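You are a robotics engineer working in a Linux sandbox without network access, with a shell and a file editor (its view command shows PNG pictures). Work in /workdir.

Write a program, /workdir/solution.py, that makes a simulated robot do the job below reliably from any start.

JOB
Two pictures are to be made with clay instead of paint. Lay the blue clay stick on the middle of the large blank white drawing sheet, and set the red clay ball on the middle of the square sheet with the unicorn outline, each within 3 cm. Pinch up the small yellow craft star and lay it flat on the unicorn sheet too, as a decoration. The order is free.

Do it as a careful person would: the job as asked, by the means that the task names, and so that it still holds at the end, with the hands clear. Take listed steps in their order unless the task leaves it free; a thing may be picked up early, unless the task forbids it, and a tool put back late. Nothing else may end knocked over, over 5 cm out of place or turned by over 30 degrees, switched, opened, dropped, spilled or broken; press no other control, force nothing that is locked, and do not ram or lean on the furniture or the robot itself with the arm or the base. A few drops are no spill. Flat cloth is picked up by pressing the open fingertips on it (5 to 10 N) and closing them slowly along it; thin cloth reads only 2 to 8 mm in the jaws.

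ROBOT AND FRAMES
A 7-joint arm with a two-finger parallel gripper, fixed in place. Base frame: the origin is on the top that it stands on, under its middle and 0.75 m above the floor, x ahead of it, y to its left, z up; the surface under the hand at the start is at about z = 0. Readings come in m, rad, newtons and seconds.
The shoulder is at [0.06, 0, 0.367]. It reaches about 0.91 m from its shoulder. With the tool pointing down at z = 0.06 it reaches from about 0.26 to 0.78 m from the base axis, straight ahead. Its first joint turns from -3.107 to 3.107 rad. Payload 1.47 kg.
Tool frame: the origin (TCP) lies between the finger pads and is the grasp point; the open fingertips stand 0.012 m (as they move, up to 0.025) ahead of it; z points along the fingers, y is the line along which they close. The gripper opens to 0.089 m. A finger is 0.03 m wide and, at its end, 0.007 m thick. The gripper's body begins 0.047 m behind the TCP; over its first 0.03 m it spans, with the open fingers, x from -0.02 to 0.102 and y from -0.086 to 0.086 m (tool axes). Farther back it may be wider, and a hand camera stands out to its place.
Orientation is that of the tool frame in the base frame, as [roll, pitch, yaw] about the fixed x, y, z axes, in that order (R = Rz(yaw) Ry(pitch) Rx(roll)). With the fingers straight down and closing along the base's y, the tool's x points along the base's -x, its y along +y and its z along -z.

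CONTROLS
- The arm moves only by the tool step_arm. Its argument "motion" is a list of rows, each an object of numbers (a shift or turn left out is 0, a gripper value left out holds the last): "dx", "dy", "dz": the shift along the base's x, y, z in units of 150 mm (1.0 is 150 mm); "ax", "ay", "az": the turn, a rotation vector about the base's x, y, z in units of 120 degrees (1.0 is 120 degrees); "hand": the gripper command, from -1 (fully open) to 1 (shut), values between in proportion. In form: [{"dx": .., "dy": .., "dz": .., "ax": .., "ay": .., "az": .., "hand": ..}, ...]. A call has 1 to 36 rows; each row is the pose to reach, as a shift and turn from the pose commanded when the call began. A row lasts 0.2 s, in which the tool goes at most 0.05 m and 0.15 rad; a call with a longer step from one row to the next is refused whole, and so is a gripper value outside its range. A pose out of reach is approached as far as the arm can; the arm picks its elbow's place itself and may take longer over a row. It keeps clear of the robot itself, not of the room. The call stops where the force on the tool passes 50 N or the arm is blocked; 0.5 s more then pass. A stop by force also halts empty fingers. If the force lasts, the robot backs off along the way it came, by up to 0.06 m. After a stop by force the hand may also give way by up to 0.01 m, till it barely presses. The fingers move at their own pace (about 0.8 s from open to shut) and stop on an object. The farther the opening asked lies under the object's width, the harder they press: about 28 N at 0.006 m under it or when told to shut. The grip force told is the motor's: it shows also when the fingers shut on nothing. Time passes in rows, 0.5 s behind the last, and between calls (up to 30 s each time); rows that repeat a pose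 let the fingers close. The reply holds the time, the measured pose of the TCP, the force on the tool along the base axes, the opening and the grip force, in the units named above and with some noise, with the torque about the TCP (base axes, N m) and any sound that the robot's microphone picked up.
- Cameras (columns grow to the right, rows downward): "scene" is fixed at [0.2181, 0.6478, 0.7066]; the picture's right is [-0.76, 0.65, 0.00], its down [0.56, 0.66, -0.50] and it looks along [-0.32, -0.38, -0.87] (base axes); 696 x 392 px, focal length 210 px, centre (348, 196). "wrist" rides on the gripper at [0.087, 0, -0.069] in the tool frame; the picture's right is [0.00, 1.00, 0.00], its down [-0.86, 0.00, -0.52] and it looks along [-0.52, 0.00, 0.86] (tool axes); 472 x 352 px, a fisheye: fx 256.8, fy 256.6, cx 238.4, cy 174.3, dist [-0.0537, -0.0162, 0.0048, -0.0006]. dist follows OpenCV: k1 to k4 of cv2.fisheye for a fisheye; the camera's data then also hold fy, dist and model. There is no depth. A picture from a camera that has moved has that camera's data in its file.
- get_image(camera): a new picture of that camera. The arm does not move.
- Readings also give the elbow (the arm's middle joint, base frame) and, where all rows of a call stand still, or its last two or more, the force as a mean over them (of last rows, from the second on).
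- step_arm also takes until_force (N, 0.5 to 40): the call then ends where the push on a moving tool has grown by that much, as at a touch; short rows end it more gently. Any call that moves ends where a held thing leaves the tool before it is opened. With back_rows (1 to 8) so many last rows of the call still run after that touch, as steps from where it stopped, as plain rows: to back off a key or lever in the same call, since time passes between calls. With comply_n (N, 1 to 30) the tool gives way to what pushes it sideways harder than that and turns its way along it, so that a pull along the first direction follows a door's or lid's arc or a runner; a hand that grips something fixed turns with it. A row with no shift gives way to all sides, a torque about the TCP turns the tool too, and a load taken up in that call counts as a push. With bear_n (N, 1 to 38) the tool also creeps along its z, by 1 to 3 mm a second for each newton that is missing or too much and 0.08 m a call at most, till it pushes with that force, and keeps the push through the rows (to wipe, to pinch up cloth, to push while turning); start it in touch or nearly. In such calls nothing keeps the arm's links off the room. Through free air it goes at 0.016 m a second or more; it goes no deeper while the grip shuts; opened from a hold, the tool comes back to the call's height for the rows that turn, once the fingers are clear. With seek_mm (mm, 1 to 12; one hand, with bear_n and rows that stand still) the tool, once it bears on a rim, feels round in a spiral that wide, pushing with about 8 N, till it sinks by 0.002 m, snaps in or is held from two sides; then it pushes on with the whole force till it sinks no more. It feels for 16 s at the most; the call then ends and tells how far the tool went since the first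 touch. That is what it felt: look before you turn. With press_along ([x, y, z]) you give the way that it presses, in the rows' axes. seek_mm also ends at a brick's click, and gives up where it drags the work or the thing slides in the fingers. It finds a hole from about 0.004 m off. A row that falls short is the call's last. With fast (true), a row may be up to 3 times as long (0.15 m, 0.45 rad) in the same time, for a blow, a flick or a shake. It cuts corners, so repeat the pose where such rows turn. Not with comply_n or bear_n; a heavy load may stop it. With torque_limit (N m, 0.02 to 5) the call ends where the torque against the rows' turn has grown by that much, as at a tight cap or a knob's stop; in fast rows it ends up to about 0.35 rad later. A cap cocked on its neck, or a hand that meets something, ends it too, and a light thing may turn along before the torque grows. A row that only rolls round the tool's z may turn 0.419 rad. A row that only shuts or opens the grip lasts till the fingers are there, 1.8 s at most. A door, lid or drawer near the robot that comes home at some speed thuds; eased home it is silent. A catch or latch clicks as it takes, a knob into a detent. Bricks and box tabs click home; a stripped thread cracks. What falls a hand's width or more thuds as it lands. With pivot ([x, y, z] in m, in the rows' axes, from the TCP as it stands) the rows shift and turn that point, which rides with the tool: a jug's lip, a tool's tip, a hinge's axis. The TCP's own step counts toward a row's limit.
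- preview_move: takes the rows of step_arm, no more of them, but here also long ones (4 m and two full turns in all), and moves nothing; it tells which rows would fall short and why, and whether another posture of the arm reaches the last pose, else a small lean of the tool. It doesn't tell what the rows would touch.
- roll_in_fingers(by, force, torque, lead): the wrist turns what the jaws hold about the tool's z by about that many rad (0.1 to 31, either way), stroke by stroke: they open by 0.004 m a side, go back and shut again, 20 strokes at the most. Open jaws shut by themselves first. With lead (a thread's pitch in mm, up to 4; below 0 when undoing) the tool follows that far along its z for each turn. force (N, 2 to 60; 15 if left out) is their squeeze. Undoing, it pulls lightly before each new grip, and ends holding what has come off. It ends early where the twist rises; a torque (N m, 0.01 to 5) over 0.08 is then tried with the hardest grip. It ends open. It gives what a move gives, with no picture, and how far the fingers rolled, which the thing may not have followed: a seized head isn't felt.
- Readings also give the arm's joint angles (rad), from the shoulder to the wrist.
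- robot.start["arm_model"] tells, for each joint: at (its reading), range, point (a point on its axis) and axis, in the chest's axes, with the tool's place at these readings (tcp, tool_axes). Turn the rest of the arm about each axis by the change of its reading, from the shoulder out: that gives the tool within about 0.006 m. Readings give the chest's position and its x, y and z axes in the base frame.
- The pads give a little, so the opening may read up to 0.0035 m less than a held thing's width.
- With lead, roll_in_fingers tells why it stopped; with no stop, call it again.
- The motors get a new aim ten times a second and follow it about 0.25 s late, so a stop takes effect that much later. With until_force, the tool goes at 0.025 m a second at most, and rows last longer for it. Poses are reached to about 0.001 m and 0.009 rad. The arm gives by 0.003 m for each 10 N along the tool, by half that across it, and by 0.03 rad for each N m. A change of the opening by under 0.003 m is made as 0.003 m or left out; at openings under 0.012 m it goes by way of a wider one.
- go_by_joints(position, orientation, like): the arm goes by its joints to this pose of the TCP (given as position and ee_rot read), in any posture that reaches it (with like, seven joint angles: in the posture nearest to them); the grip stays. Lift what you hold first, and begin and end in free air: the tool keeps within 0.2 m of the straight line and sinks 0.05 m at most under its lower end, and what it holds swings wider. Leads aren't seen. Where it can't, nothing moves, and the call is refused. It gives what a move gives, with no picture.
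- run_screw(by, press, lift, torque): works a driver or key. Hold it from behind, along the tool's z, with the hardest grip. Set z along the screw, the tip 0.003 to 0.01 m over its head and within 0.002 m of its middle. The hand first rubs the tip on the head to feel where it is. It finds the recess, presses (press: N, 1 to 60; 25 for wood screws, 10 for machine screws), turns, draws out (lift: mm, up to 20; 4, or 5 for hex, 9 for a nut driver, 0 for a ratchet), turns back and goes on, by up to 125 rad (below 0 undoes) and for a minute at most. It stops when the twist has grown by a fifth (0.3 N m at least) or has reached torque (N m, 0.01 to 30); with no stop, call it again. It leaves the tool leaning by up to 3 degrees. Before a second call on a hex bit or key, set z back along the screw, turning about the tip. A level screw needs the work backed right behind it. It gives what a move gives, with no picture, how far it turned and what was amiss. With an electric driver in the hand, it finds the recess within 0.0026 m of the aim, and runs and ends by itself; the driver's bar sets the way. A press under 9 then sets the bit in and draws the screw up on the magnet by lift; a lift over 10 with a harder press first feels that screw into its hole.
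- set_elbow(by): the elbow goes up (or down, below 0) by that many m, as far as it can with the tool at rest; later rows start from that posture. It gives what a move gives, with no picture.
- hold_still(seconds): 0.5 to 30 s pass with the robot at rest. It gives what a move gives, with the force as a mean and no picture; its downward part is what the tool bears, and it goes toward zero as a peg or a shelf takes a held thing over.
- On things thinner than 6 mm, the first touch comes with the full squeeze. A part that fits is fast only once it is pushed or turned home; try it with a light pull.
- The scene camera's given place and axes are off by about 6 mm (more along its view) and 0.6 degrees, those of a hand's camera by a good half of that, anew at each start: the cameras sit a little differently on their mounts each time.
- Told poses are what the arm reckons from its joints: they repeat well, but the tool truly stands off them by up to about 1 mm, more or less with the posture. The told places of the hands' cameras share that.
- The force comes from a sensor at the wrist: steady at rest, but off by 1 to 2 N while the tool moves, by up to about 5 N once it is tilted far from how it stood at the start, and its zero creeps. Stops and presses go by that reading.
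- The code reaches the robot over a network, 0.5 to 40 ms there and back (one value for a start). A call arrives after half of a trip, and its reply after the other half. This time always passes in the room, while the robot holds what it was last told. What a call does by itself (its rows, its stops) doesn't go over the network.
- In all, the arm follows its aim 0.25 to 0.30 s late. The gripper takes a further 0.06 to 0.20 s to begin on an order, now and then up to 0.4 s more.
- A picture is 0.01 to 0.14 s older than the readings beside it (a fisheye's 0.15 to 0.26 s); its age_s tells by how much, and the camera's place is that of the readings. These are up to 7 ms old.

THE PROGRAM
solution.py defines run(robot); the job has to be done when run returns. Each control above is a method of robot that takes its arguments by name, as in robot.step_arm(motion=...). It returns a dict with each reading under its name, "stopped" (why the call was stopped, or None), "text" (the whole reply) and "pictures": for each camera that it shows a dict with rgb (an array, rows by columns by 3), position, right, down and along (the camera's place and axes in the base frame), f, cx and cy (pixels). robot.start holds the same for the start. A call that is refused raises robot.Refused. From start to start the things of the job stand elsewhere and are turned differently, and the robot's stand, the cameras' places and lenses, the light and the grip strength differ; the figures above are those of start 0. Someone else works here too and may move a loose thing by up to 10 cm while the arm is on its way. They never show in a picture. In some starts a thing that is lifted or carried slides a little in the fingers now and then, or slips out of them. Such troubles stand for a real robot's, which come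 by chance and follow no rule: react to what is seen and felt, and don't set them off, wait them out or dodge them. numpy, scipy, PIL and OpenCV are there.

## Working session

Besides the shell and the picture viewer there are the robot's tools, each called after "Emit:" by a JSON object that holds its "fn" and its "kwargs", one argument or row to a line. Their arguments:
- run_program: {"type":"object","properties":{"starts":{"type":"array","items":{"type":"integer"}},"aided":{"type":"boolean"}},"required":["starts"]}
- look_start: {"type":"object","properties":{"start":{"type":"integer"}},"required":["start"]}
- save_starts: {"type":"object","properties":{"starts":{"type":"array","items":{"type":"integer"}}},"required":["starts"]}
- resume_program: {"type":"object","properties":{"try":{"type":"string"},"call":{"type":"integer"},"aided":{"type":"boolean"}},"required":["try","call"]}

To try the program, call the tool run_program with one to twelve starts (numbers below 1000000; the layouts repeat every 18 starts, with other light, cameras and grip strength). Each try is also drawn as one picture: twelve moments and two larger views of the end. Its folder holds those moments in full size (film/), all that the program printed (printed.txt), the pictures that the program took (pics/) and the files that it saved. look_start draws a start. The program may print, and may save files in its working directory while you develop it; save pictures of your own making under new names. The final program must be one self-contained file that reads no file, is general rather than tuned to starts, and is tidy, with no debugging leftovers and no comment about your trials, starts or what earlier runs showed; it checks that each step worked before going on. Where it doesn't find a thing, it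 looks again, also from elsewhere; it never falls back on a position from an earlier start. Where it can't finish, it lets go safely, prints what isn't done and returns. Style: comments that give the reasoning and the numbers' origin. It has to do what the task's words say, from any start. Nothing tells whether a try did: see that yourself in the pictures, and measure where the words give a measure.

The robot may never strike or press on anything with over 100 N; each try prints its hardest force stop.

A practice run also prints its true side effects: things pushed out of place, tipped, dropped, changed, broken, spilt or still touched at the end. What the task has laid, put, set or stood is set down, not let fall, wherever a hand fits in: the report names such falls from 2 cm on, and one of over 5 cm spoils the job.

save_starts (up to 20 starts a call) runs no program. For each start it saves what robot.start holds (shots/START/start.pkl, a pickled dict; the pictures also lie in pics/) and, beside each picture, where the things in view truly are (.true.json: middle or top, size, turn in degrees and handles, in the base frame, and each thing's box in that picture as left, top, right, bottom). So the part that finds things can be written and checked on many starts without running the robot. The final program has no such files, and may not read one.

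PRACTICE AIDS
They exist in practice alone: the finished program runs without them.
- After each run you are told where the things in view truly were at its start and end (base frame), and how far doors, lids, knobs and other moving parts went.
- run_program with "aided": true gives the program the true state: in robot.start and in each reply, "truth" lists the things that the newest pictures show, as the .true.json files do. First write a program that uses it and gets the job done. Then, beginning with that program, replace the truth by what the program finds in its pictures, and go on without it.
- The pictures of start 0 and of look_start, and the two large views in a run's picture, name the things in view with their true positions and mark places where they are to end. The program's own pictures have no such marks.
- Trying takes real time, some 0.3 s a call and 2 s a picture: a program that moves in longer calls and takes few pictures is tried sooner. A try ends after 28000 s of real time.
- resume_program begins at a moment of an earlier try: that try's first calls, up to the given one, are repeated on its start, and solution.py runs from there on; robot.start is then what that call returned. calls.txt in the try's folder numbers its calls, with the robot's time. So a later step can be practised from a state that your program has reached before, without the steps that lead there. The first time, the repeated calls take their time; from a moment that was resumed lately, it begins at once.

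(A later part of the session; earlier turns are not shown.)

View /workdir/viz/a.png

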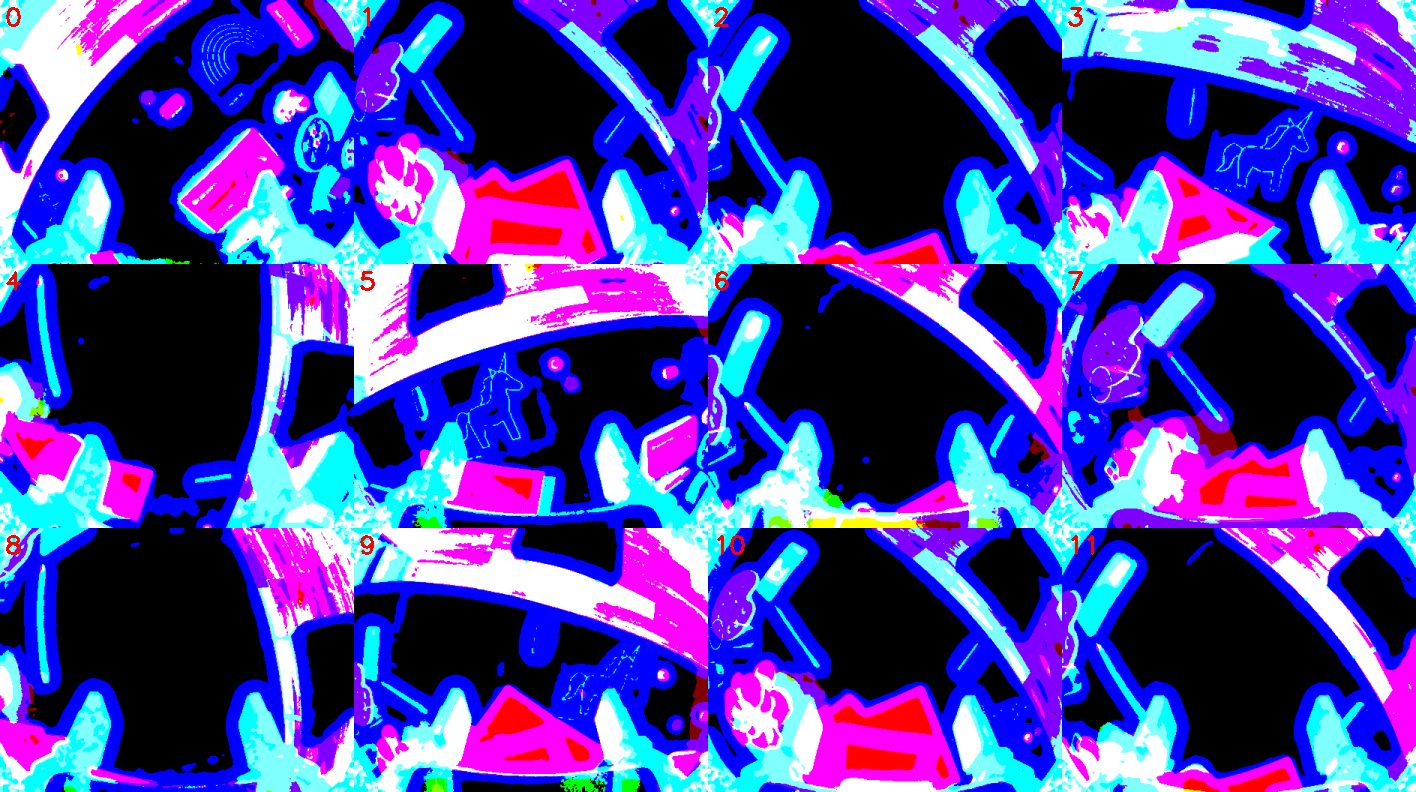

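Create /workdir/solution.py:
```python
"""Make two clay pictures: the blue stick goes on the blank sheet, the red ball
and the yellow star on the unicorn sheet.

Everything is measured with the wrist camera on the table plane (z = 0). The
things are told by colour, size and shape. The sheets are white on a white
table, so several views are laid over each other and a rectangle is fitted to
the faint edges. Each thing is carried low and set down by touch, and the work
is looked over and put right until a whole round finds nothing amiss.
"""
from collections import namedtuple

import cv2
import numpy as np
from scipy import ndimage
from scipy.optimize import least_squares
from scipy.spatial.transform import Rotation

# Hue in degrees and least saturation, with the table taken as white. Sizes in
# m; area is what the thing covers, middle the height of its outline.
Thing = namedtuple("Thing", "name hue sat length width area middle clay")
STICK = Thing("blue clay stick", 222, 0.45, 0.070, 0.020, 1500e-6, 0.0045, True)
BALL = Thing("red clay ball", 356, 0.45, 0.019, 0.018, 270e-6, 0.0085, True)
STAR = Thing("yellow craft star", 60, 0.26, 0.024, 0.023, 270e-6, 0.0020, False)

# The drawing sheet is A4; the unicorn is printed on a square of the same width.
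Paper = namedtuple("Paper", "name size printed")
BLANK = Paper("drawing sheet", (0.297, 0.210), False)
UNICORN = Paper("unicorn sheet", (0.210, 0.210), True)

# The star goes before the ball, so that it cannot be in the way in the middle.
JOB = ((BLANK, (STICK,)), (UNICORN, (STAR, BALL)))
CLAY_OFF = 0.018   # of the 3 cm allowed, the rest is kept for errors of measuring
STAR_OUT = 0.050   # from the middle: room for the fingers that bring the ball
STAR_OFF = 0.080   # up to here all of the star is on the sheet, with 1 cm to spare

Sighting = namedtuple("Sighting", "xy angle outline misfit")
Sheet = namedtuple("Sheet", "xy angle sides score")

# The hand, from the robot's data sheet.
FULL_OPEN = 0.089
TIP_AHEAD = 0.025  # fingertips ahead of the TCP when nearly shut
OPEN_TIPS = np.array([[0.015, -0.0485, 0.0125],   # the edges of the open fingertips
                      [0.015, 0.0485, 0.0125]])   # that face the camera (tool axes)
REACH = (0.25, 0.78)
AJAR = 0.036       # 5 mm to spare on each side of the widest thing, the star

# Heights of the TCP.
SWEEP_Z = 0.26     # well above cups and plants
TRAVEL_Z = 0.15
HOVER_Z = 0.09
LOW_Z = TIP_AHEAD + 0.027   # clears erasers and clay, yet a slip is only a short fall

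# Passes of the search as (radius, bearings in degrees). A view spans about 50
# degrees of bearing, so steps of 30 also show what the fingers hide in one.
SWEEPS = ((0.50, (0, 30, 60, 90)), (0.58, (75, 45, 15, -15)),
          (0.50, (-30, -60, -90)), (0.38, (-30, 0, 30, 60, 90)))


def unit(angle):
    return np.array([np.cos(angle), np.sin(angle)])


def wrap(angle, period=2 * np.pi):
    return (angle + period / 2) % period - period / 2


def bearing(xy):
    return np.arctan2(xy[1], xy[0])


def distance(a, b):
    return float(np.hypot(a[0] - b[0], a[1] - b[1]))


def in_reach(xy):
    return REACH[0] <= np.hypot(*xy) <= REACH[1]


def disc(radius):
    return cv2.getStructuringElement(cv2.MORPH_ELLIPSE, (2 * radius + 1,) * 2)


def grow(mask, radius):
    return cv2.dilate(mask.astype(np.uint8), disc(radius)) > 0


def shrink(mask, radius):
    return ~grow(~mask, radius)


def blur(image, sigma):
    return cv2.GaussianBlur(image.astype(np.float32), (0, 0), sigma)


# ---------------------------------------------------------------- one picture

class View:
    """A picture of the fisheye wrist camera, with its geometry and colours."""

    def __init__(self, picture, mount_error):
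        self.cam = picture
        self.axes = np.array([picture[k] for k in ("right", "down", "along")], float)
        self.told = np.array(picture["position"], float)
        self.origin = self.told + mount_error @ self.axes
        self.rgb = picture["rgb"].astype(np.float32)
        height = self.rgb.shape[0]
        rows, cols = np.indices(self.rgb.shape[:2])
        # The lens's dark rim and the gripper's body (lowest 15 %) show no table.
        self.inside = np.hypot(cols - picture["cx"], rows - picture["cy"]) < 0.92 * picture["f"]
        self.inside &= (rows > 1) & (rows < 0.85 * height)
        self.inside &= (cols > 1) & (cols < cols.max() - 1)

        # The table fills much of each view and is its whitest part: dividing by
        # its colour takes out exposure and colour cast.
        soft = blur(self.rgb, 0.7)
        darkest = soft.min(2)
        low, high = np.percentile(darkest[self.inside], [60, 85])
        self.white = np.median(soft[self.inside & (darkest >= low) & (darkest <= high)], axis=0)
        balanced = (soft / np.maximum(self.white, 1)).astype(np.float32)
        self.hue, self.sat, self.val = cv2.split(cv2.cvtColor(balanced, cv2.COLOR_RGB2HSV))
        self.pale = (self.sat < 0.14) & (self.val > 0.6)

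        # The fingers are the black shapes that rise from the gripper's body.
        black = (self.val < 0.5) & (self.sat < 0.45) & (rows > 0.55 * height)
        _, labels = cv2.connectedComponents(grow(shrink(black, 2), 2).astype(np.uint8))
        roots = np.unique(labels[int(0.84 * height)])
        self.fingers = np.isin(labels, roots[roots > 0])
        self.clear = self.inside & ~grow(self.fingers, 2)

    def bend(self, theta):
        """OpenCV's fisheye model: angle off the axis to radius in the picture."""
        return theta * np.polyval([*self.cam["dist"][::-1], 1.0], theta ** 2)

    def pixels(self, points):
        x, y, z = np.moveaxis((points - self.origin) @ self.axes.T, -1, 0)
        r = np.hypot(x, y) + 1e-9
        scale = self.bend(np.minimum(np.arctan2(r, z), 1.4)) / r
        return (self.cam["cx"] + self.cam["f"] * x * scale,
                self.cam["cy"] + self.cam["fy"] * y * scale)

    def on_plane(self, u, v, z):
        """Where the rays through these pixels meet the level plane at height z."""
        x = (u - self.cam["cx"]) / self.cam["f"]
        y = (v - self.cam["cy"]) / self.cam["fy"]
        r = np.hypot(x, y) + 1e-9
        thetas = np.linspace(0, 1.4, 300)
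        scale = np.tan(np.interp(r, self.bend(thetas), thetas)) / r
        rays = np.stack([x * scale, y * scale, np.ones_like(r)], -1) @ self.axes
        drop = np.minimum(rays[..., 2:], -1e-3)
        return self.origin[:2] + rays[..., :2] * (z - self.origin[2]) / drop

    def colour_of(self, thing):
        return (np.abs(wrap(self.hue - thing.hue, 360)) < 16) & (self.sat > thing.sat) & (self.val > 0.12)

    def mount_error(self, position, rotation):
        """The shift of the camera (its own axes) that puts the fully open
        fingertips where this picture shows them, or None. The mount is off by
        some 3 mm, which is most of the room around the star."""
        middle = int(self.cam["cx"])
        seen = []
        for first, last in ((0, middle), (middle, None)):
            v, u = np.nonzero(self.fingers[:, first:last])
            if len(v) < 500:
                return None
            top = np.sort(v)[8]   # the tip is 12 px wide: its first full row
            seen.append([first + u[v <= top + 4].mean(), top - 0.5])
        tips = position + OPEN_TIPS @ rotation.T + self.origin - self.told

        def miss(shift):
            return (np.stack(self.pixels(tips - shift @ self.axes), 1) - seen).ravel()

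        fit = least_squares(miss, np.zeros(3), x_scale=1e-3)
        # A dark thing behind a finger makes for a poor fit or an absurd shift.
        return fit.x if np.abs(fit.fun).max() < 3 and np.linalg.norm(fit.x) < 0.016 else None

    def sightings(self, thing):
        """The wholly visible blobs on the table that could be this thing."""
        count, labels, stats, _ = cv2.connectedComponentsWithStats(self.colour_of(thing).astype(np.uint8))
        blobs = (labels == k for k in range(1, count) if 10 <= stats[k, cv2.CC_STAT_AREA] <= 15000)
        found = (self.measure(blob, thing) for blob in blobs if self.clear[blob].all())
        return [s for s in found if s is not None]

    def measure(self, blob, thing):
        v, u = np.nonzero(blob)
        points = self.on_plane(u, v, thing.middle)
        steps = [self.on_plane(u + 1, v, thing.middle) - points, self.on_plane(u, v + 1, thing.middle) - points]
        areas = np.abs(np.linalg.det(np.stack(steps, -1)))
        pixel = np.sqrt(areas.mean())
        if not 0.4 < areas.sum() / thing.area < 1.8 or pixel > 0.004:
            return None
        xy = np.average(points, axis=0, weights=areas)
        outline = points - xy
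        width, length = np.sort(cv2.minAreaRect((outline * 1000).astype(np.float32))[1]) / 1000 + pixel
        slack = 0.005 + 3 * pixel   # blur and visible flanks add to a thing seen from afar
        if abs(length - thing.length) > slack + 0.1 * thing.length or abs(width - thing.width) > slack:
            return None
        # The fifth complex moment is about 0.65 of its bound for a five-pointed
        # star and nil for a ball; that shows once a point is some pixels wide.
        z = outline @ [1, 1j]
        fifth = np.sum(areas * z ** 5)
        starry = abs(fifth) / np.sum(areas * np.abs(z) ** 5)
        if pixel < 0.0015 and (starry > 0.3) != (thing is STAR):
            return None
        angle = np.angle(fifth) / 5 if thing is STAR else np.angle(np.sum(areas * z ** 2)) / 2
        # Look-alikes lie in a dish, a paint box or on a board, not on bare white.
        bare = self.pale[grow(blob, 6) & ~grow(blob, 3)].mean()
        misfit = abs(np.log(areas.sum() / thing.area)) + 2 * (1 - bare) + pixel / 0.005
        return Sighting(xy, angle, outline, misfit)

    def shows_between_pads(self, thing, position):
        """Whether the thing's colour fills the gap at the fingertips."""
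        u, v = self.pixels(position - [0, 0, TIP_AHEAD - thing.middle])
        rows, cols = np.indices(self.inside.shape)
        return self.colour_of(thing)[np.hypot(cols - u, rows - v) < 16].mean() > 0.3

    def crowding(self, sighting, yaw):
        """The share of the ground under the fingers, for a grasp at this yaw,
        that is taken up by other things."""
        x, y = np.meshgrid(np.linspace(-0.020, 0.020, 15), np.linspace(AJAR / 2, AJAR / 2 + 0.018, 7))
        x, y = np.append(x, x), np.append(y, -y)
        ground = sighting.xy + np.outer(x, unit(yaw)) + np.outer(y, unit(yaw + np.pi / 2))
        u, v = self.pixels(np.column_stack([ground, np.full(len(x), 0.006)]))
        other = self.clear & ((self.sat > 0.15) | shrink(self.val < 0.4, 3))
        return ndimage.map_coordinates(other.astype(np.float32), [v, u], order=1).mean()


# ----------------------------------------------------------- finding the sheets

class Plan:
    """Several views laid over each other on a square grid on the table."""

    def __init__(self, centre, half, cell):
        self.cell = cell
        steps = np.arange(-int(half / cell), int(half / cell) + 1) * cell
        x, y = np.meshgrid(centre[0] + steps, centre[1] + steps)
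        self.points = np.dstack([x, y, np.zeros_like(x)])
        # Weighted sums over the views.
        self.slope = np.zeros(x.shape + (2,), np.float32)
        self.plain, self.seen, self.clutter, self.ink = np.zeros((4,) + x.shape, np.float32)

    def cells(self, length):
        return int(round(length / self.cell))

    def add(self, view):
        u, v = (a.astype(np.float32) for a in view.pixels(self.points))

        def lay(image):
            return cv2.remap(image.astype(np.float32), u, v, cv2.INTER_LINEAR)

        # A view counts by its pixels to a 2 mm square, as they average out grain.
        (uy, ux), (vy, vx) = np.gradient(u), np.gradient(v)
        trust = np.minimum(np.abs(ux * vy - uy * vx) * (0.002 / self.cell) ** 2, 2.0)
        trust *= lay(view.clear) > 0.99

        # Blue is left out: it is the first channel to burn out on this table.
        grey = blur(view.rgb[..., :2].mean(2) / view.white[:2].mean(), 0.6) + 1e-3
        wiped = cv2.morphologyEx(grey, cv2.MORPH_CLOSE, disc(3))   # thin lines gone
        ink = (grey < 0.85 * wiped) & (wiped > 0.7) & ~grow(view.sat > 0.3, 3)
        # The floor is pale too, but grained. Shrinking takes off the halo that
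        # this measure leaves around every edge.
        grain = np.sqrt(blur((blur(np.log(wiped), 1.5) - blur(np.log(wiped), 4)) ** 2, 4))
        clutter = shrink(grain > 0.006, 12) | (~view.pale & ~grow(ink, 1))
        # Paper is 2 to 4 % brighter than the table, so a steeper slope is
        # another thing's edge. Burnt-out white tells nothing about edges.
        steep = np.hypot(*np.gradient(blur(grey, 1.0))) > 0.022
        plain = view.clear & ~grow(steep | clutter, 3)
        burnt = blur(view.rgb[..., :2].min(2) >= 252, 2.0)
        weight = trust * shrink(lay(plain) > 0.99, 1) * (1.02 - lay(burnt) ** 2)

        dy, dx = np.gradient(lay(np.log(blur(grey, 0.7))))
        self.slope += np.dstack([dx, dy]) * weight[..., None]
        self.plain += weight
        self.seen += trust
        self.clutter += trust * lay(clutter)
        self.ink += trust * lay(grow(ink, 1))

    def share(self, total):
        return total / (self.seen + 0.05)

    def edge_strength(self, slope, known, length):
        """For upright lines of this length: how clearly the brightness steps
        up across them, from -1 to 1 (a step of 2 % all along)."""
        piece = (1, self.cells(0.015) | 1)
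        slope, known = cv2.blur(slope, piece), cv2.blur(known, piece)

        def across(image, sigma):
            return cv2.GaussianBlur(image, (0, 1), sigma / self.cell)

        # An edge is sharp; the slope of a shadow also lies beside the line.
        shading = across(slope, 0.009) / (across(known, 0.009) + 0.05)
        peak = across(slope, 0.0025) - across(known, 0.0025) * shading
        step = peak * 0.010 / self.cell   # these filters spread a step over 10 mm
        return cv2.blur(np.clip(step / 0.02, -1, 1), (1, self.cells(length - 0.02) | 1),
                        borderType=cv2.BORDER_CONSTANT)

    def fit(self, paper, count, apart):
        """The best few places for this paper, at least `apart` from each other."""
        size = self.seen.shape[0]
        known = self.plain / (self.plain + 0.1)
        slope = self.slope / (self.plain[..., None] + 0.1)
        inked = grow(self.share(self.ink) > 0.3, self.cells(0.005)).astype(np.float32)
        unfit = self.share(self.clutter) + 0.5 * (1 - self.share(self.seen))
        long, short = paper.size
        inner = (self.cells(long - 0.03) | 1, self.cells(short - 0.03) | 1)
        best = np.full((size, size, 6), -9.0, np.float32)   # score, angle, four sides

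        for angle in np.radians(np.arange(0, 90 if long == short else 180, 2)):
            matrix = cv2.getRotationMatrix2D((size // 2, size // 2), np.degrees(angle), 1)

            def turned(image):
                return cv2.warpAffine(image.astype(np.float32), matrix, (size, size))

            ends = self.edge_strength(turned(slope @ unit(angle)), turned(known), short)
            flanks = self.edge_strength(turned(slope @ unit(angle + np.pi / 2)).T, turned(known).T, long).T
            a, b = self.cells(long / 2), self.cells(short / 2)
            sides = np.dstack([np.roll(ends, a, 1), -np.roll(ends, -a, 1),
                               np.roll(flanks, b, 0), -np.roll(flanks, -b, 0)])
            # The root makes four faint sides worth more than two strong ones.
            score = (np.sign(sides) * (np.sqrt(np.abs(sides) + 0.04) - 0.2)).sum(2)
            # The things of the job may cover some 6 % of a sheet, a printed
            # outline with its margin 20 % or more.
            score -= 8 * np.maximum(cv2.blur(turned(unfit), inner) - 0.06, 0)
            ink = cv2.blur(turned(inked), inner)
            score -= 10 * np.maximum(0.15 - ink if paper.printed else ink - 0.02, 0)

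            def back(image, outside):
                return cv2.warpAffine(image, matrix, (size, size), borderValue=outside,
                                      flags=cv2.WARP_INVERSE_MAP | cv2.INTER_NEAREST)

            here = np.dstack([back(score, -9), np.full_like(score, angle), back(sides, 0)])
            better = here[..., 0] > best[..., 0]
            best[better] = here[better]

        sheets = []
        for _ in range(count):
            cell = np.unravel_index(np.argmax(best[..., 0]), (size, size))
            xy = self.points[cell][:2]
            sheets.append(Sheet(xy, float(best[cell][1]), best[cell][2:].copy(), float(best[cell][0])))
            best[np.linalg.norm(self.points[..., :2] - xy, axis=2) < apart, 0] = -9
        return sheets

    def has_figure(self, sheet):
        """Whether the print on this square encloses a body over 2 cm thick, as
        the unicorn's outline does and the rainbow's open arcs do not."""
        offsets = self.points[..., :2] - sheet.xy
        along, across = offsets @ unit(sheet.angle), offsets @ unit(sheet.angle + np.pi / 2)
        on_sheet = np.maximum(np.abs(along), np.abs(across)) < UNICORN.size[0] / 2 - 0.005
        ink = self.share(self.ink) > 0.25
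        # A thing that lies on the line closes it as well.
        fence = grow((ink | (self.share(self.clutter) > 0.3)) & on_sheet, self.cells(0.004))
        body = ndimage.binary_fill_holes(fence) & ~grow(ink, self.cells(0.004))
        return bool(shrink(body, self.cells(0.010)).any())


# -------------------------------------------------------------------- the arm

def tool_rotation(yaw, tilt=0.0):
    """Fingers down, the camera's side towards yaw; tilt swings the tips that way."""
    return Rotation.from_euler("ZXY", [yaw, np.pi, tilt])


class Arm:
    """Moves in terms of (x, y, z, yaw, tilt). The yaw is kept near the bearing
    of the place: the camera is then on the far side, away from the robot's
    stand, and the last joint near the middle of its range."""

    def __init__(self, robot):
        self.robot = robot
        self.reading = robot.start
        self.aim = self.measured()

    @property
    def position(self):
        return np.array(self.reading["position"], float)

    @property
    def rotation(self):
        return Rotation.from_euler("xyz", self.reading["ee_rot"])

    def measured(self):
        x_axis = self.rotation.apply([1, 0, 0])
        return np.array([*self.position, bearing(x_axis), np.arcsin(x_axis[2])])

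    @staticmethod
    def hand(opening):
        return float(np.clip(1 - 2 * opening / FULL_OPEN, -1, 1))

    def move(self, xy=None, z=None, yaw=None, tilt=0.0, opening=None, pace=0.04, until_force=None):
        """Go there at up to `pace` m a row, in an arc around the robot's stand.
        Returns whether the tool got there."""
        goal = np.array([*(self.aim[:2] if xy is None else xy), self.aim[2] if z is None else z,
                         self.aim[3] if yaw is None else yaw, tilt])
        a, b = (np.array([np.hypot(*p[:2]), bearing(p), p[2], wrap(p[3] - bearing(p)), p[4]])
                for p in (self.aim, goal))
        d = b - a
        length = np.linalg.norm([d[0], d[1] * max(a[0], b[0]), d[2]])
        turn = np.hypot(d[1] + d[3], d[4])
        even = max(length / pace, turn / 0.13, 1e-6)   # a row may turn 0.15 rad
        if until_force is None:
            # Ease in and out; the peak of this profile is 1.5 times its mean.
            t = np.linspace(0, 1, int(np.ceil(1.5 * even)) + 1)[1:]
            shares = [*(t * t * (3 - 2 * t)), 1.0]
        else:
            shares = np.linspace(0, 1, int(np.ceil(even)) + 1)[1:]
        poses = [np.array([*(r * unit(phi)), h, phi + twist, lean])
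                 for r, phi, h, twist, lean in (a + s * d for s in shares)]
        for first in range(0, len(poses), 36):
            if not self.follow(poses[first:first + 36], opening, until_force):
                return False
        return True

    def follow(self, poses, opening, until_force):
        rows = []
        for pose in poses:
            turn = (tool_rotation(*pose[3:]) * tool_rotation(*self.aim[3:]).inv()).as_rotvec()
            values = [*((pose[:3] - self.aim[:3]) / 0.150), *(turn / np.radians(120))]
            rows.append(dict(zip(("dx", "dy", "dz", "ax", "ay", "az"), map(float, values))))
            if opening is not None:
                rows[-1]["hand"] = self.hand(opening)
        guard = {} if until_force is None else {"until_force": until_force}
        self.reading = self.robot.step_arm(motion=rows, **guard)
        # Rows count from the commanded pose. That is the last aim, unless the
        # call was cut short or the tool is farther off than it may be.
        off = np.linalg.norm(self.position - poses[-1][:3])
        askew = (self.rotation * tool_rotation(*poses[-1][3:]).inv()).magnitude()
        exact = not self.reading["stopped"] and off < 0.002 and askew < 0.02
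        self.aim = poses[-1] if exact else self.measured()
        return off < 0.005 and askew < 0.08

    def travel(self, xy, z, yaw, tilt=0.0, opening=None):
        """With an empty hand: rise before a long way, and come down at its end."""
        if distance(xy, self.aim) > 0.06:
            if self.aim[2] < TRAVEL_Z - 0.01:
                self.move(z=TRAVEL_Z)
            if z < TRAVEL_Z:
                self.move(xy, TRAVEL_Z, yaw, tilt, opening)
        return self.move(xy, z, yaw, tilt, opening)

    def untwist(self):
        """With an empty hand: if the arm is wound up, go back to elbow up and
        a straight wrist, from where every yaw within 100 degrees is at hand."""
        q = self.reading["joint angles"]
        if abs(q[2]) < 1.2 and abs(q[4]) < 1.2 and abs(q[6]) < 2.2:
            return
        self.move(z=max(self.aim[2], SWEEP_Z + 0.04))   # the joint move may sag 5 cm
        phi = bearing(self.aim)
        try:
            self.reading = self.robot.go_by_joints(
                position=[*map(float, 0.48 * unit(phi)), float(self.aim[2])],
                orientation=[float(a) for a in tool_rotation(phi).as_euler("xyz")],
                like=[float(phi), 0.0, 0.0, 2.2, 0.0, 1.0, 0.0])
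        except self.robot.Refused:
            # Unwind the last joint by rolling: it counts clockwise from above.
            start = self.aim.copy()
            for part in (0.5, 1.0):
                turns = np.linspace(part - 0.5, part, 15)[1:] * q[6]
                self.follow([start + [0, 0, 0, t, 0] for t in turns], None, None)
        self.aim = self.measured()

    def grip(self, *openings):
        self.reading = self.robot.step_arm(motion=[{"hand": self.hand(w)} for w in openings])

    def pause(self, seconds):
        self.reading = self.robot.hold_still(seconds=seconds)

    def touch_down(self):
        """Sink till the fingertips, or what they hold, meet something. Returns
        whether that is the table. 2 N is about the sensor's error in motion,
        so a stop in mid-air is tried once more."""
        for _ in range(2):
            self.move(z=TIP_AHEAD - 0.005, pace=0.003, until_force=2.0)
            if self.position[2] < TIP_AHEAD + 0.003:
                return True
        return False


# -------------------------------------------------------------------- the job

class Job:
    def __init__(self, robot):
        self.robot = robot
        self.arm = Arm(robot)
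        self.mount_errors = []
        self.survey = []       # the views of the latest sweep
        self.last_seen = {}    # thing or paper: where it was last
        self.laid = set()      # things that the hand itself has set down
        self.done = set()      # things that the latest look found in place
        self.loaded = False

    # ---- looking

    def look(self):
        picture = self.robot.get_image(camera="wrist")["pictures"]["wrist"]
        known = self.mount_errors or [np.zeros(3)]
        view = View(picture, np.median(known, axis=0))
        if self.arm.reading["grip_width"] > FULL_OPEN - 0.001:
            error = view.mount_error(self.arm.position, self.arm.rotation.as_matrix())
            if error is not None:
                self.mount_errors.append(error)
                view.origin = view.told + np.median(self.mount_errors, axis=0) @ view.axes
        return view

    def look_over(self, xy, z, twist):
        """The camera looks back at the fingers, so the hand stands 3 cm beyond."""
        yaw = bearing(xy) + twist
        self.arm.travel(xy + 0.03 * unit(yaw), z, yaw, opening=FULL_OPEN)
        return self.look()

    def sweep(self, radius, bearings):
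        """Views from high up; the tilt lets them reach to the arm's limit."""
        self.arm.untwist()
        if self.arm.aim[2] < SWEEP_Z - 0.01:
            self.arm.move(z=SWEEP_Z)
        places = np.radians(bearings)
        if abs(places[-1] - bearing(self.arm.aim)) < abs(places[0] - bearing(self.arm.aim)):
            places = places[::-1]
        self.survey = []
        for phi in places:
            self.arm.move(radius * unit(phi), SWEEP_Z, phi, tilt=0.3, opening=FULL_OPEN)
            self.survey.append(self.look())

    def leads(self, target):
        """Places worth a close look: where the target was last, what the
        latest sweep suggests, then what new sweeps suggest."""
        if target in self.last_seen:
            yield self.last_seen[target]
        for sweep in (None,) * bool(self.survey) + SWEEPS:
            if sweep:
                self.sweep(*sweep)
            if isinstance(target, Paper):
                plan = Plan((0, 0), REACH[1] + 0.15, 0.004)
                for view in self.survey:
                    plan.add(view)
                # Burnt-out views leave only a blank space to go by: score 0.
                places = [s.xy for s in plan.fit(target, 5, 0.12) if s.score > -0.2]
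            else:
                seen = [s for view in self.survey for s in view.sightings(target)]
                places = [s.xy for s in sorted(seen, key=lambda s: s.misfit)]
            tried = []
            for xy in filter(in_reach, places):
                if len(tried) < 3 and all(distance(xy, other) > 0.05 for other in tried):
                    tried.append(xy)
                    yield xy

    def spot(self, view, thing, near):
        """The thing in this view, no farther from `near` than a nudge or a roll takes it."""
        seen = [s for s in view.sightings(thing) if distance(s.xy, near) < 0.2]
        if not seen:
            return None
        best = min(seen, key=lambda s: s.misfit + distance(s.xy, near) / 0.1)
        self.last_seen[thing] = best.xy
        return best

    def find_thing(self, thing):
        for xy in self.leads(thing):
            for twist in (0.0, 1.2, -1.2):
                sighting = self.spot(self.look_over(xy, TRAVEL_Z, twist), thing, xy)
                if sighting:
                    return sighting
        return None

    def find_sheet(self, paper):
        for xy in self.leads(paper):
            sheet, views = self.inspect(paper, xy)
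            if sheet:
                self.last_seen[paper] = sheet.xy
                return sheet, views
        return None, []

    def inspect(self, paper, xy):
        """Add views from round about till all four edges show and no other
        place comes close. Lower views hold more white, so the camera exposes
        them less, and the hand's shadow helps against burning out too."""
        self.arm.untwist()
        plan, views = Plan(xy, 0.34, 0.002), []
        for z, twist in ((TRAVEL_Z, 0.7), (TRAVEL_Z, -0.7), (0.10, -1.4), (0.10, 0.0),
                         (0.10, 1.4), (0.10, 0.7), (0.10, -0.7), (0.12, 0.0)):
            views.append(self.look_over(xy, z, twist))
            plan.add(views[-1])
            if len(views) < 2:
                continue
            sheet, rival = plan.fit(paper, 2, 0.025)
            lead = sheet.score - rival.score
            print("DEBUG sheet", paper.name, len(views), sheet.xy.round(3), sheet.sides.round(2), round(sheet.score, 2), round(lead, 2), paper.printed and plan.has_figure(sheet))
            if sheet.score < 0 or not in_reach(sheet.xy):
                return None, views
            if paper.printed and not plan.has_figure(sheet):
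                if len(views) > 2:
                    return None, views
                continue
            if sheet.sides.min() > 0.15 and lead > 0.3:
                return sheet, views
            xy = sheet.xy
        # Three clear sides also fix a sheet of known size.
        return (sheet if np.sort(sheet.sides)[1] > 0.15 and lead > 0.15 else None), views

    # ---- picking up

    def grasp_yaw(self, view, thing, sighting):
        """The stick is taken across its width, the star with two points on
        one pad and one on the other, the ball any way. Of these yaws, take
        one with free ground under the fingers and little twist in the wrist."""
        step, first = {STICK: (np.pi, sighting.angle),
                       STAR: (np.pi / 5, sighting.angle + np.pi / 2),
                       BALL: (np.pi / 12, bearing(sighting.xy))}[thing]
        ahead = bearing(sighting.xy)
        yaws = [yaw for yaw in first + np.arange(0, 2 * np.pi - 1e-6, step) if abs(wrap(yaw - ahead)) < 1.75]
        return min(yaws, key=lambda yaw: 20 * view.crowding(sighting, yaw) + abs(wrap(yaw - ahead)))

    def straddle(self, thing, sighting):
        """Bring the fingertips to the table on both sides of the thing, looking
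        at each stage, since it may be moved meanwhile. Returns the last
        sighting, or None if the thing has to be found anew."""
        arm = self.arm
        yaw, z = bearing(sighting.xy), HOVER_Z
        for _ in range(8):
            if not in_reach(sighting.xy):
                return None
            aimed = sighting.xy
            arm.travel(aimed, z, yaw, opening=AJAR)
            view = self.look()
            sighting = self.spot(view, thing, aimed)
            if sighting is None:
                return None
            shift = distance(sighting.xy, aimed)
            if z == LOW_Z and shift < 0.004:
                break
            # Come low only over a thing that has stayed where it was.
            z = LOW_Z if shift < 0.015 else HOVER_Z
            yaw = self.grasp_yaw(view, thing, sighting)
        else:
            return None
        arm.move(sighting.xy, TIP_AHEAD + 0.022)
        if arm.touch_down():
            sighting = self.spot(self.look(), thing, sighting.xy)
            print("DEBUG down", thing.name, arm.position, None if sighting is None else (sighting.xy - arm.position[:2]).round(4))
            if sighting and distance(sighting.xy, arm.position) < 0.007:
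                return sighting
        return None

    def close_on_clay(self, thing, sighting):
        """Asked for 1 mm less than a thing's width, the jaws press with 20 N and
        flatten clay. So feel for the width in 0.5 mm steps till they press
        with 1.2 N, some six times the stick's weight. Each step goes by way of
        a wider opening, as the jaws make no change under 3 mm."""
        self.arm.move(z=self.arm.position[2] + 0.0015)   # the tips come out as they close
        width = np.ptp(sighting.outline @ unit(self.arm.aim[3] + np.pi / 2))
        for opening in np.arange(max(width, thing.width) + 0.0015, 0.6 * thing.width, -0.0005):
            self.arm.grip(opening + 0.004, opening)
            if self.arm.reading["grip_force"] > 1.0:
                self.arm.pause(1.0)   # clay yields a little at first
                print("DEBUG grip", round(width, 4), round(opening, 4), self.arm.reading["grip_width"], self.arm.reading["grip_force"])
                if self.arm.reading["grip_force"] > 1.2:
                    return True
        return False

    def close_on_star(self):
        """Its points are only about 1 mm thick, so the tips stay on the table.
        They stop near 24 mm on the star and go on to the 20 mm asked without it."""
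        self.arm.grip(0.029, 0.020)
        print("DEBUG star", self.arm.reading["grip_width"], self.arm.reading["grip_force"], self.arm.reading["force"])
        return self.arm.reading["grip_force"] > 5 and self.arm.reading["grip_width"] > 0.021

    def holds(self, thing):
        """The grip force tells, but a light one may fade: then look."""
        if self.arm.reading["grip_force"] > 0.8:
            return True
        return thing.clay and self.look().shows_between_pads(thing, self.arm.position)

    # ---- setting down

    def let_go(self):
        """Open only once the hand is down, then rise straight up."""
        down = self.arm.touch_down()
        self.arm.grip(AJAR)
        self.loaded = False
        self.arm.move(z=HOVER_Z, pace=0.02)
        return down

    def goal(self, thing, sheet):
        """The middle, or for the star a place beside it: the nearest one that
        the ball is not lying on."""
        if thing is not STAR:
            return sheet.xy
        places = [sheet.xy + STAR_OUT * unit(sheet.angle + k * np.pi / 4) for k in range(8)]
        ball = self.last_seen.get(BALL)
        free = [p for p in places if ball is None or distance(p, ball) > 0.045]
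        return min(free, key=lambda p: distance(p, self.arm.position))

    def bring(self, thing, sighting, sheet):
        """One try at taking the thing to its place. Returns whether it was set down."""
        arm = self.arm
        sighting = self.straddle(thing, sighting)
        if sighting is None:
            print(f"The {thing.name} is not where the hand went; looking again.")
            arm.move(z=max(arm.aim[2], HOVER_Z), pace=0.02)
            return False
        self.loaded = True
        if not (self.close_on_clay(thing, sighting) if thing.clay else self.close_on_star()):
            print(f"No hold on the {thing.name}; trying again.")
            self.let_go()
            return False

        goal = self.goal(thing, sheet)
        yaw = bearing(goal) + wrap(arm.aim[3] - bearing(arm.aim))
        for stage in (dict(z=LOW_Z, pace=0.01), dict(xy=goal, z=LOW_Z, yaw=yaw, pace=0.03)):
            arrived = arm.move(**stage)
            print("DEBUG carry", arrived, arm.reading["stopped"], arm.reading["grip_width"], arm.reading["grip_force"], arm.reading["joint angles"])
            self.last_seen[thing] = arm.position[:2]
            if not self.holds(thing):
                print(f"The {thing.name} slipped out; looking for it.")
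                self.loaded = False
                arm.move(z=HOVER_Z)
                return False
            if not arrived and not arm.move(**stage):
                print(f"The hand was held up with the {thing.name}; setting it down.")
                self.let_go()
                return False
        self.arm.touch_down()
        held = self.holds(thing)
        print("DEBUG set", arm.position, arm.reading["force"], arm.reading["grip_force"], arm.reading["stopped"])
        return self.let_go() and held

    # ---- the whole

    def in_place(self, thing, sighting, sheet):
        off = distance(sighting.xy, sheet.xy)
        if thing is STAR:   # the ball needs the middle
            return thing in self.laid and 0.03 < off < STAR_OFF
        return thing in self.laid and off < CLAY_OFF

    def attend(self, paper, things):
        """Look the sheet over and bring what is not in place. Returns whether all was."""
        self.done -= set(things)
        sheet, views = self.find_sheet(paper)
        if sheet is None:
            print(f"The {paper.name} was not found.")
            return False
        for thing in things:
            for view in views:
                sighting = self.spot(view, thing, self.last_seen.get(thing, sheet.xy))
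                if sighting and self.in_place(thing, sighting, sheet):
                    self.done.add(thing)
                elif sighting:
                    self.done.discard(thing)
        missing = [thing for thing in things if thing not in self.done]
        for thing in missing:
            self.deliver(thing, sheet)
        return not missing

    def deliver(self, thing, sheet):
        for _ in range(6):
            self.arm.untwist()
            sighting = self.find_thing(thing)
            if sighting is None:
                print(f"The {thing.name} was not found.")
                return
            if self.in_place(thing, sighting, sheet):
                return
            self.laid.discard(thing)
            if self.bring(thing, sighting, sheet):
                self.laid.add(thing)

    def work(self):
        """A round with nothing to put right ends the work."""
        self.sweep(*SWEEPS[0])
        for _ in range(5):
            if all([self.attend(paper, things) for paper, things in JOB]):
                return

    def withdraw(self):
        if self.loaded:
            self.let_go()
        self.arm.move(z=max(self.arm.aim[2], 0.20))


def run(robot):
    job = Job(robot)
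    for step in (job.work, job.withdraw):
        try:
            step()
        except robot.Refused as refusal:
            print(f"The robot refused a call: {refusal}")
    for paper, things in JOB:
        for thing in things:
            if thing in job.done:
                print(f"Done: the {thing.name} is on the {paper.name}.")
            else:
                print(f"Not done: the {thing.name} was not seen in place on the {paper.name}.")
```

```text
Existing file was successfully overwritten at /workdir/solution.py
```

```bash
cd /workdir; cat > t8.py <<'E'
import pickle,glob,sys,time
from solution import *
np.set_printoptions(precision=2,suppress=True,linewidth=200)
R=tool_rotation(0.4,0.3).as_matrix(); print(R[:,0],R[:,2])
name={STICK:'clay stick',BALL:'clay ball',STAR:'craft star'}
for d in sorted(glob.glob('runs/00[56]_*')):
    S=pickle.load(open(d+'/shots.pkl','rb'))[2:]
    errs=[View(p,np.zeros(3)).mount_error(np.array(l['position']),Rotation.from_euler('xyz',l['ee_rot']).as_matrix()) for tag,p,tr,l in S[:9]]
    e=np.median([x for x in errs if x is not None],0)
    V=[(tag,View(p,e)) for tag,p,tr,l in S]
    T={}
    for sh in S:
        for t in sh[2]:
            if t['centre'][2]<(0.005 if t['name']=='craft star' else 0.011): T.setdefault(t['name'],t)
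    print(d,'mount',e*1e3,sum(x is None for x in errs))
    for th in name:
        L=sorted([(s.misfit,distance(s.xy,T[name[th]]['centre']),tag) for tag,v in V for s in v.sightings(th)])
        print('   ',th.name,'true n',sum(x[1]<.02 for x in L),'survey',['%.2f'%x[0] for x in L if x[1]<.02 and x[2]=='survey'],'false',['%.2f@%.2f'%x[:2] for x in L if x[1]>=.02][:4])
    t0=time.time()
    P=Plan((0,0),0.93,0.004)
    for tag,v in V:
        if tag=='survey': P.add(v)
    for paper,n,tag0 in((BLANK,'drawing sheet','blank'),(UNICORN,'unicorn outline sheet','unicorn')):
        c=np.array(T[n]['centre'][:2])
        F=P.fit(paper,4,0.12)
        Q=Plan(c+.01,0.34,0.002)
        for v in [v for tag,v in V if tag==tag0][:2]: Q.add(v)
        G=Q.fit(paper,2,0.025)
        print('   ',tag0,' | '.join('%.0fmm %.2f%s'%(distance(f.xy,c)*1e3,f.score,'F' if paper.printed and P.has_figure(f) else '') for f in F[:3]),' CLOSE %.0fmm %.2f lead %.2f'%(distance(G[0].xy,c)*1e3,G[0].score,G[0].score-G[1].score),G[0].sides,Q.has_figure(G[0]),'%.1fs'%(time.time()-t0))
E
python3 t8.py
```

```text
[0.88 0.37 0.3 ] [ 0.27  0.12 -0.96]
runs/005_start1 mount [3.25 0.52 0.22] 1
    blue clay stick true n 9 survey ['0.43', '0.44', '0.45', '0.84'] false []
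    red clay ball true n 8 survey ['0.40', '0.44', '0.48', '0.98'] false ['2.71@0.60']
    yellow craft star true n 7 survey ['0.30', '0.42', '1.18'] false ['0.17@0.05']
    blank 4mm 1.92 | 737mm 0.90 | 561mm 0.86  CLOSE 3mm 2.03 lead 0.91 [0.3  0.81 0.32 0.49] True 3.1s
    unicorn 1mm 2.38F | 619mm 1.12 | 493mm 0.67F  CLOSE 3mm 1.92 lead 0.82 [0.66 0.12 0.62 0.41] True 4.7s
runs/005_start10 mount [-2.45  1.77 -1.4 ] 1
    blue clay stick true n 8 survey ['0.41', '0.45', '0.48', '0.73'] false []
    red clay ball true n 9 survey ['0.47', '0.51', '0.57'] false []
    yellow craft star true n 8 survey ['0.41', '0.44', '0.54'] false []
    blank 1mm 2.08 | 737mm 0.86 | 592mm 0.72  CLOSE 0mm 2.08 lead 0.90 [0.37 0.82 0.34 0.44] False 3.1s
    unicorn 1mm 2.58F | 619mm 1.19 | 490mm 0.77F  CLOSE 0mm 2.84 lead 1.33 [0.67 0.75 0.93 0.81] True 4.6s
runs/005_start12 mount [-0.43 -0.6   3.69] 0
    blue clay stick true n 7 survey ['0.35', '0.39', '0.57'] false []
    red clay ball true n 10 survey ['0.38', '0.38', '0.44', '0.62'] false ['2.59@0.61', '2.68@0.79', '2.88@0.82']
    yellow craft star true n 10 survey ['0.34', '0.41', '0.43', '1.35'] false []
    blank 3mm 1.73 | 741mm 0.87 | 605mm 0.61  CLOSE 2mm 1.99 lead 0.77 [0.28 0.89 0.26 0.47] False 3.0s
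    unicorn 3mm 2.77F | 622mm 2.42 | 498mm 0.69F  CLOSE 2mm 2.85 lead 1.38 [0.71 0.77 0.89 0.81] True 4.7s
runs/005_start13 mount [ 1.31  3.75 -0.67] 1
    blue clay stick true n 9 survey ['0.41', '0.46', '0.48', '0.77'] false []
    red clay ball true n 10 survey ['0.43', '0.50', '0.51', '1.29'] false []
    yellow craft star true n 6 survey ['0.32', '0.39', '0.72'] false []
    blank 4mm 1.87 | 634mm 0.86 | 785mm 0.77  CLOSE 4mm 2.01 lead 0.77 [0.29 0.81 0.3  0.49] True 3.2s
    unicorn 1mm 2.31F | 622mm 1.18 | 493mm 0.63F  CLOSE 2mm 2.84 lead 1.33 [0.68 0.7  0.94 0.84] True 4.8s
runs/005_start3 mount [-0.13 -0.83 11.35] 1
    blue clay stick true n 7 survey ['0.35', '0.36', '0.62'] false []
    red clay ball true n 7 survey ['0.41', '0.43', '0.44', '0.63'] false ['2.59@0.80', '2.64@0.61', '2.69@0.83']
    yellow craft star true n 5 survey ['0.31', '0.37', '1.18'] false []
    blank 4mm 1.27 | 733mm 0.96 | 602mm 0.78  CLOSE 2mm 1.39 lead 0.17 [0.06 0.47 0.25 0.36] False 3.1s
    unicorn 617mm 2.62 | 3mm 2.38F | 492mm 0.70F  CLOSE 0mm 2.63 lead 1.04 [0.67 0.65 0.72 0.75] True 4.5s
runs/005_start8 mount [-0.2   2.27 -4.74] 1
    blue clay stick true n 9 survey ['0.42', '0.43', '0.50', '0.74'] false []
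    red clay ball true n 9 survey ['0.44', '0.50', '0.51', '0.96'] false []
    yellow craft star true n 8 survey ['0.35', '0.51', '0.98'] false []
    blank 1mm 2.12 | 634mm 0.89 | 766mm 0.70  CLOSE 2mm 2.16 lead 0.87 [0.3  0.9  0.33 0.6 ] True 2.9s
    unicorn 1mm 2.59F | 622mm 1.27 | 488mm 0.60F  CLOSE 2mm 2.91 lead 1.30 [0.67 0.79 0.97 0.87] True 4.4s
runs/006_start1 mount [2.97 0.52 0.2 ] 0
    blue clay stick true n 10 survey ['0.42', '0.44', '0.48', '0.87'] false []
    red clay ball true n 11 survey ['0.36', '0.40', '0.52', '0.88'] false ['2.71@0.60']
    yellow craft star true n 3 survey ['0.28', '0.42', '1.01'] false []
    blank 4mm 1.90 | 601mm 0.89 | 606mm 0.75  CLOSE 4mm 2.40 lead 0.92 [0.71 0.34 0.55 0.87] False 3.1s
    unicorn 1mm 2.54F | 121mm 0.58F | 481mm 0.21  CLOSE 2mm 3.05 lead 1.08 [0.79 0.79 0.99 0.99] True 4.5s
runs/006_start3 mount [-0.57 -0.76 11.59] 0
    blue clay stick true n 11 survey ['0.31', '0.33', '0.66'] false []
    red clay ball true n 10 survey ['0.36', '0.41', '0.50', '0.69'] false ['2.47@0.61', '3.09@0.82', '3.10@0.82', '3.12@0.82']
    yellow craft star true n 3 survey ['0.30', '0.36', '1.30'] false []
    blank 4mm 1.76 | 678mm 1.00 | 803mm 0.62  CLOSE 0mm 2.64 lead 1.05 [0.93 0.56 0.51 0.84] False 2.9s
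    unicorn 3mm 2.60F | 617mm 1.91 | 493mm 0.61F  CLOSE 0mm 3.05 lead 1.32 [0.8  0.86 0.92 0.98] True 4.3s
```

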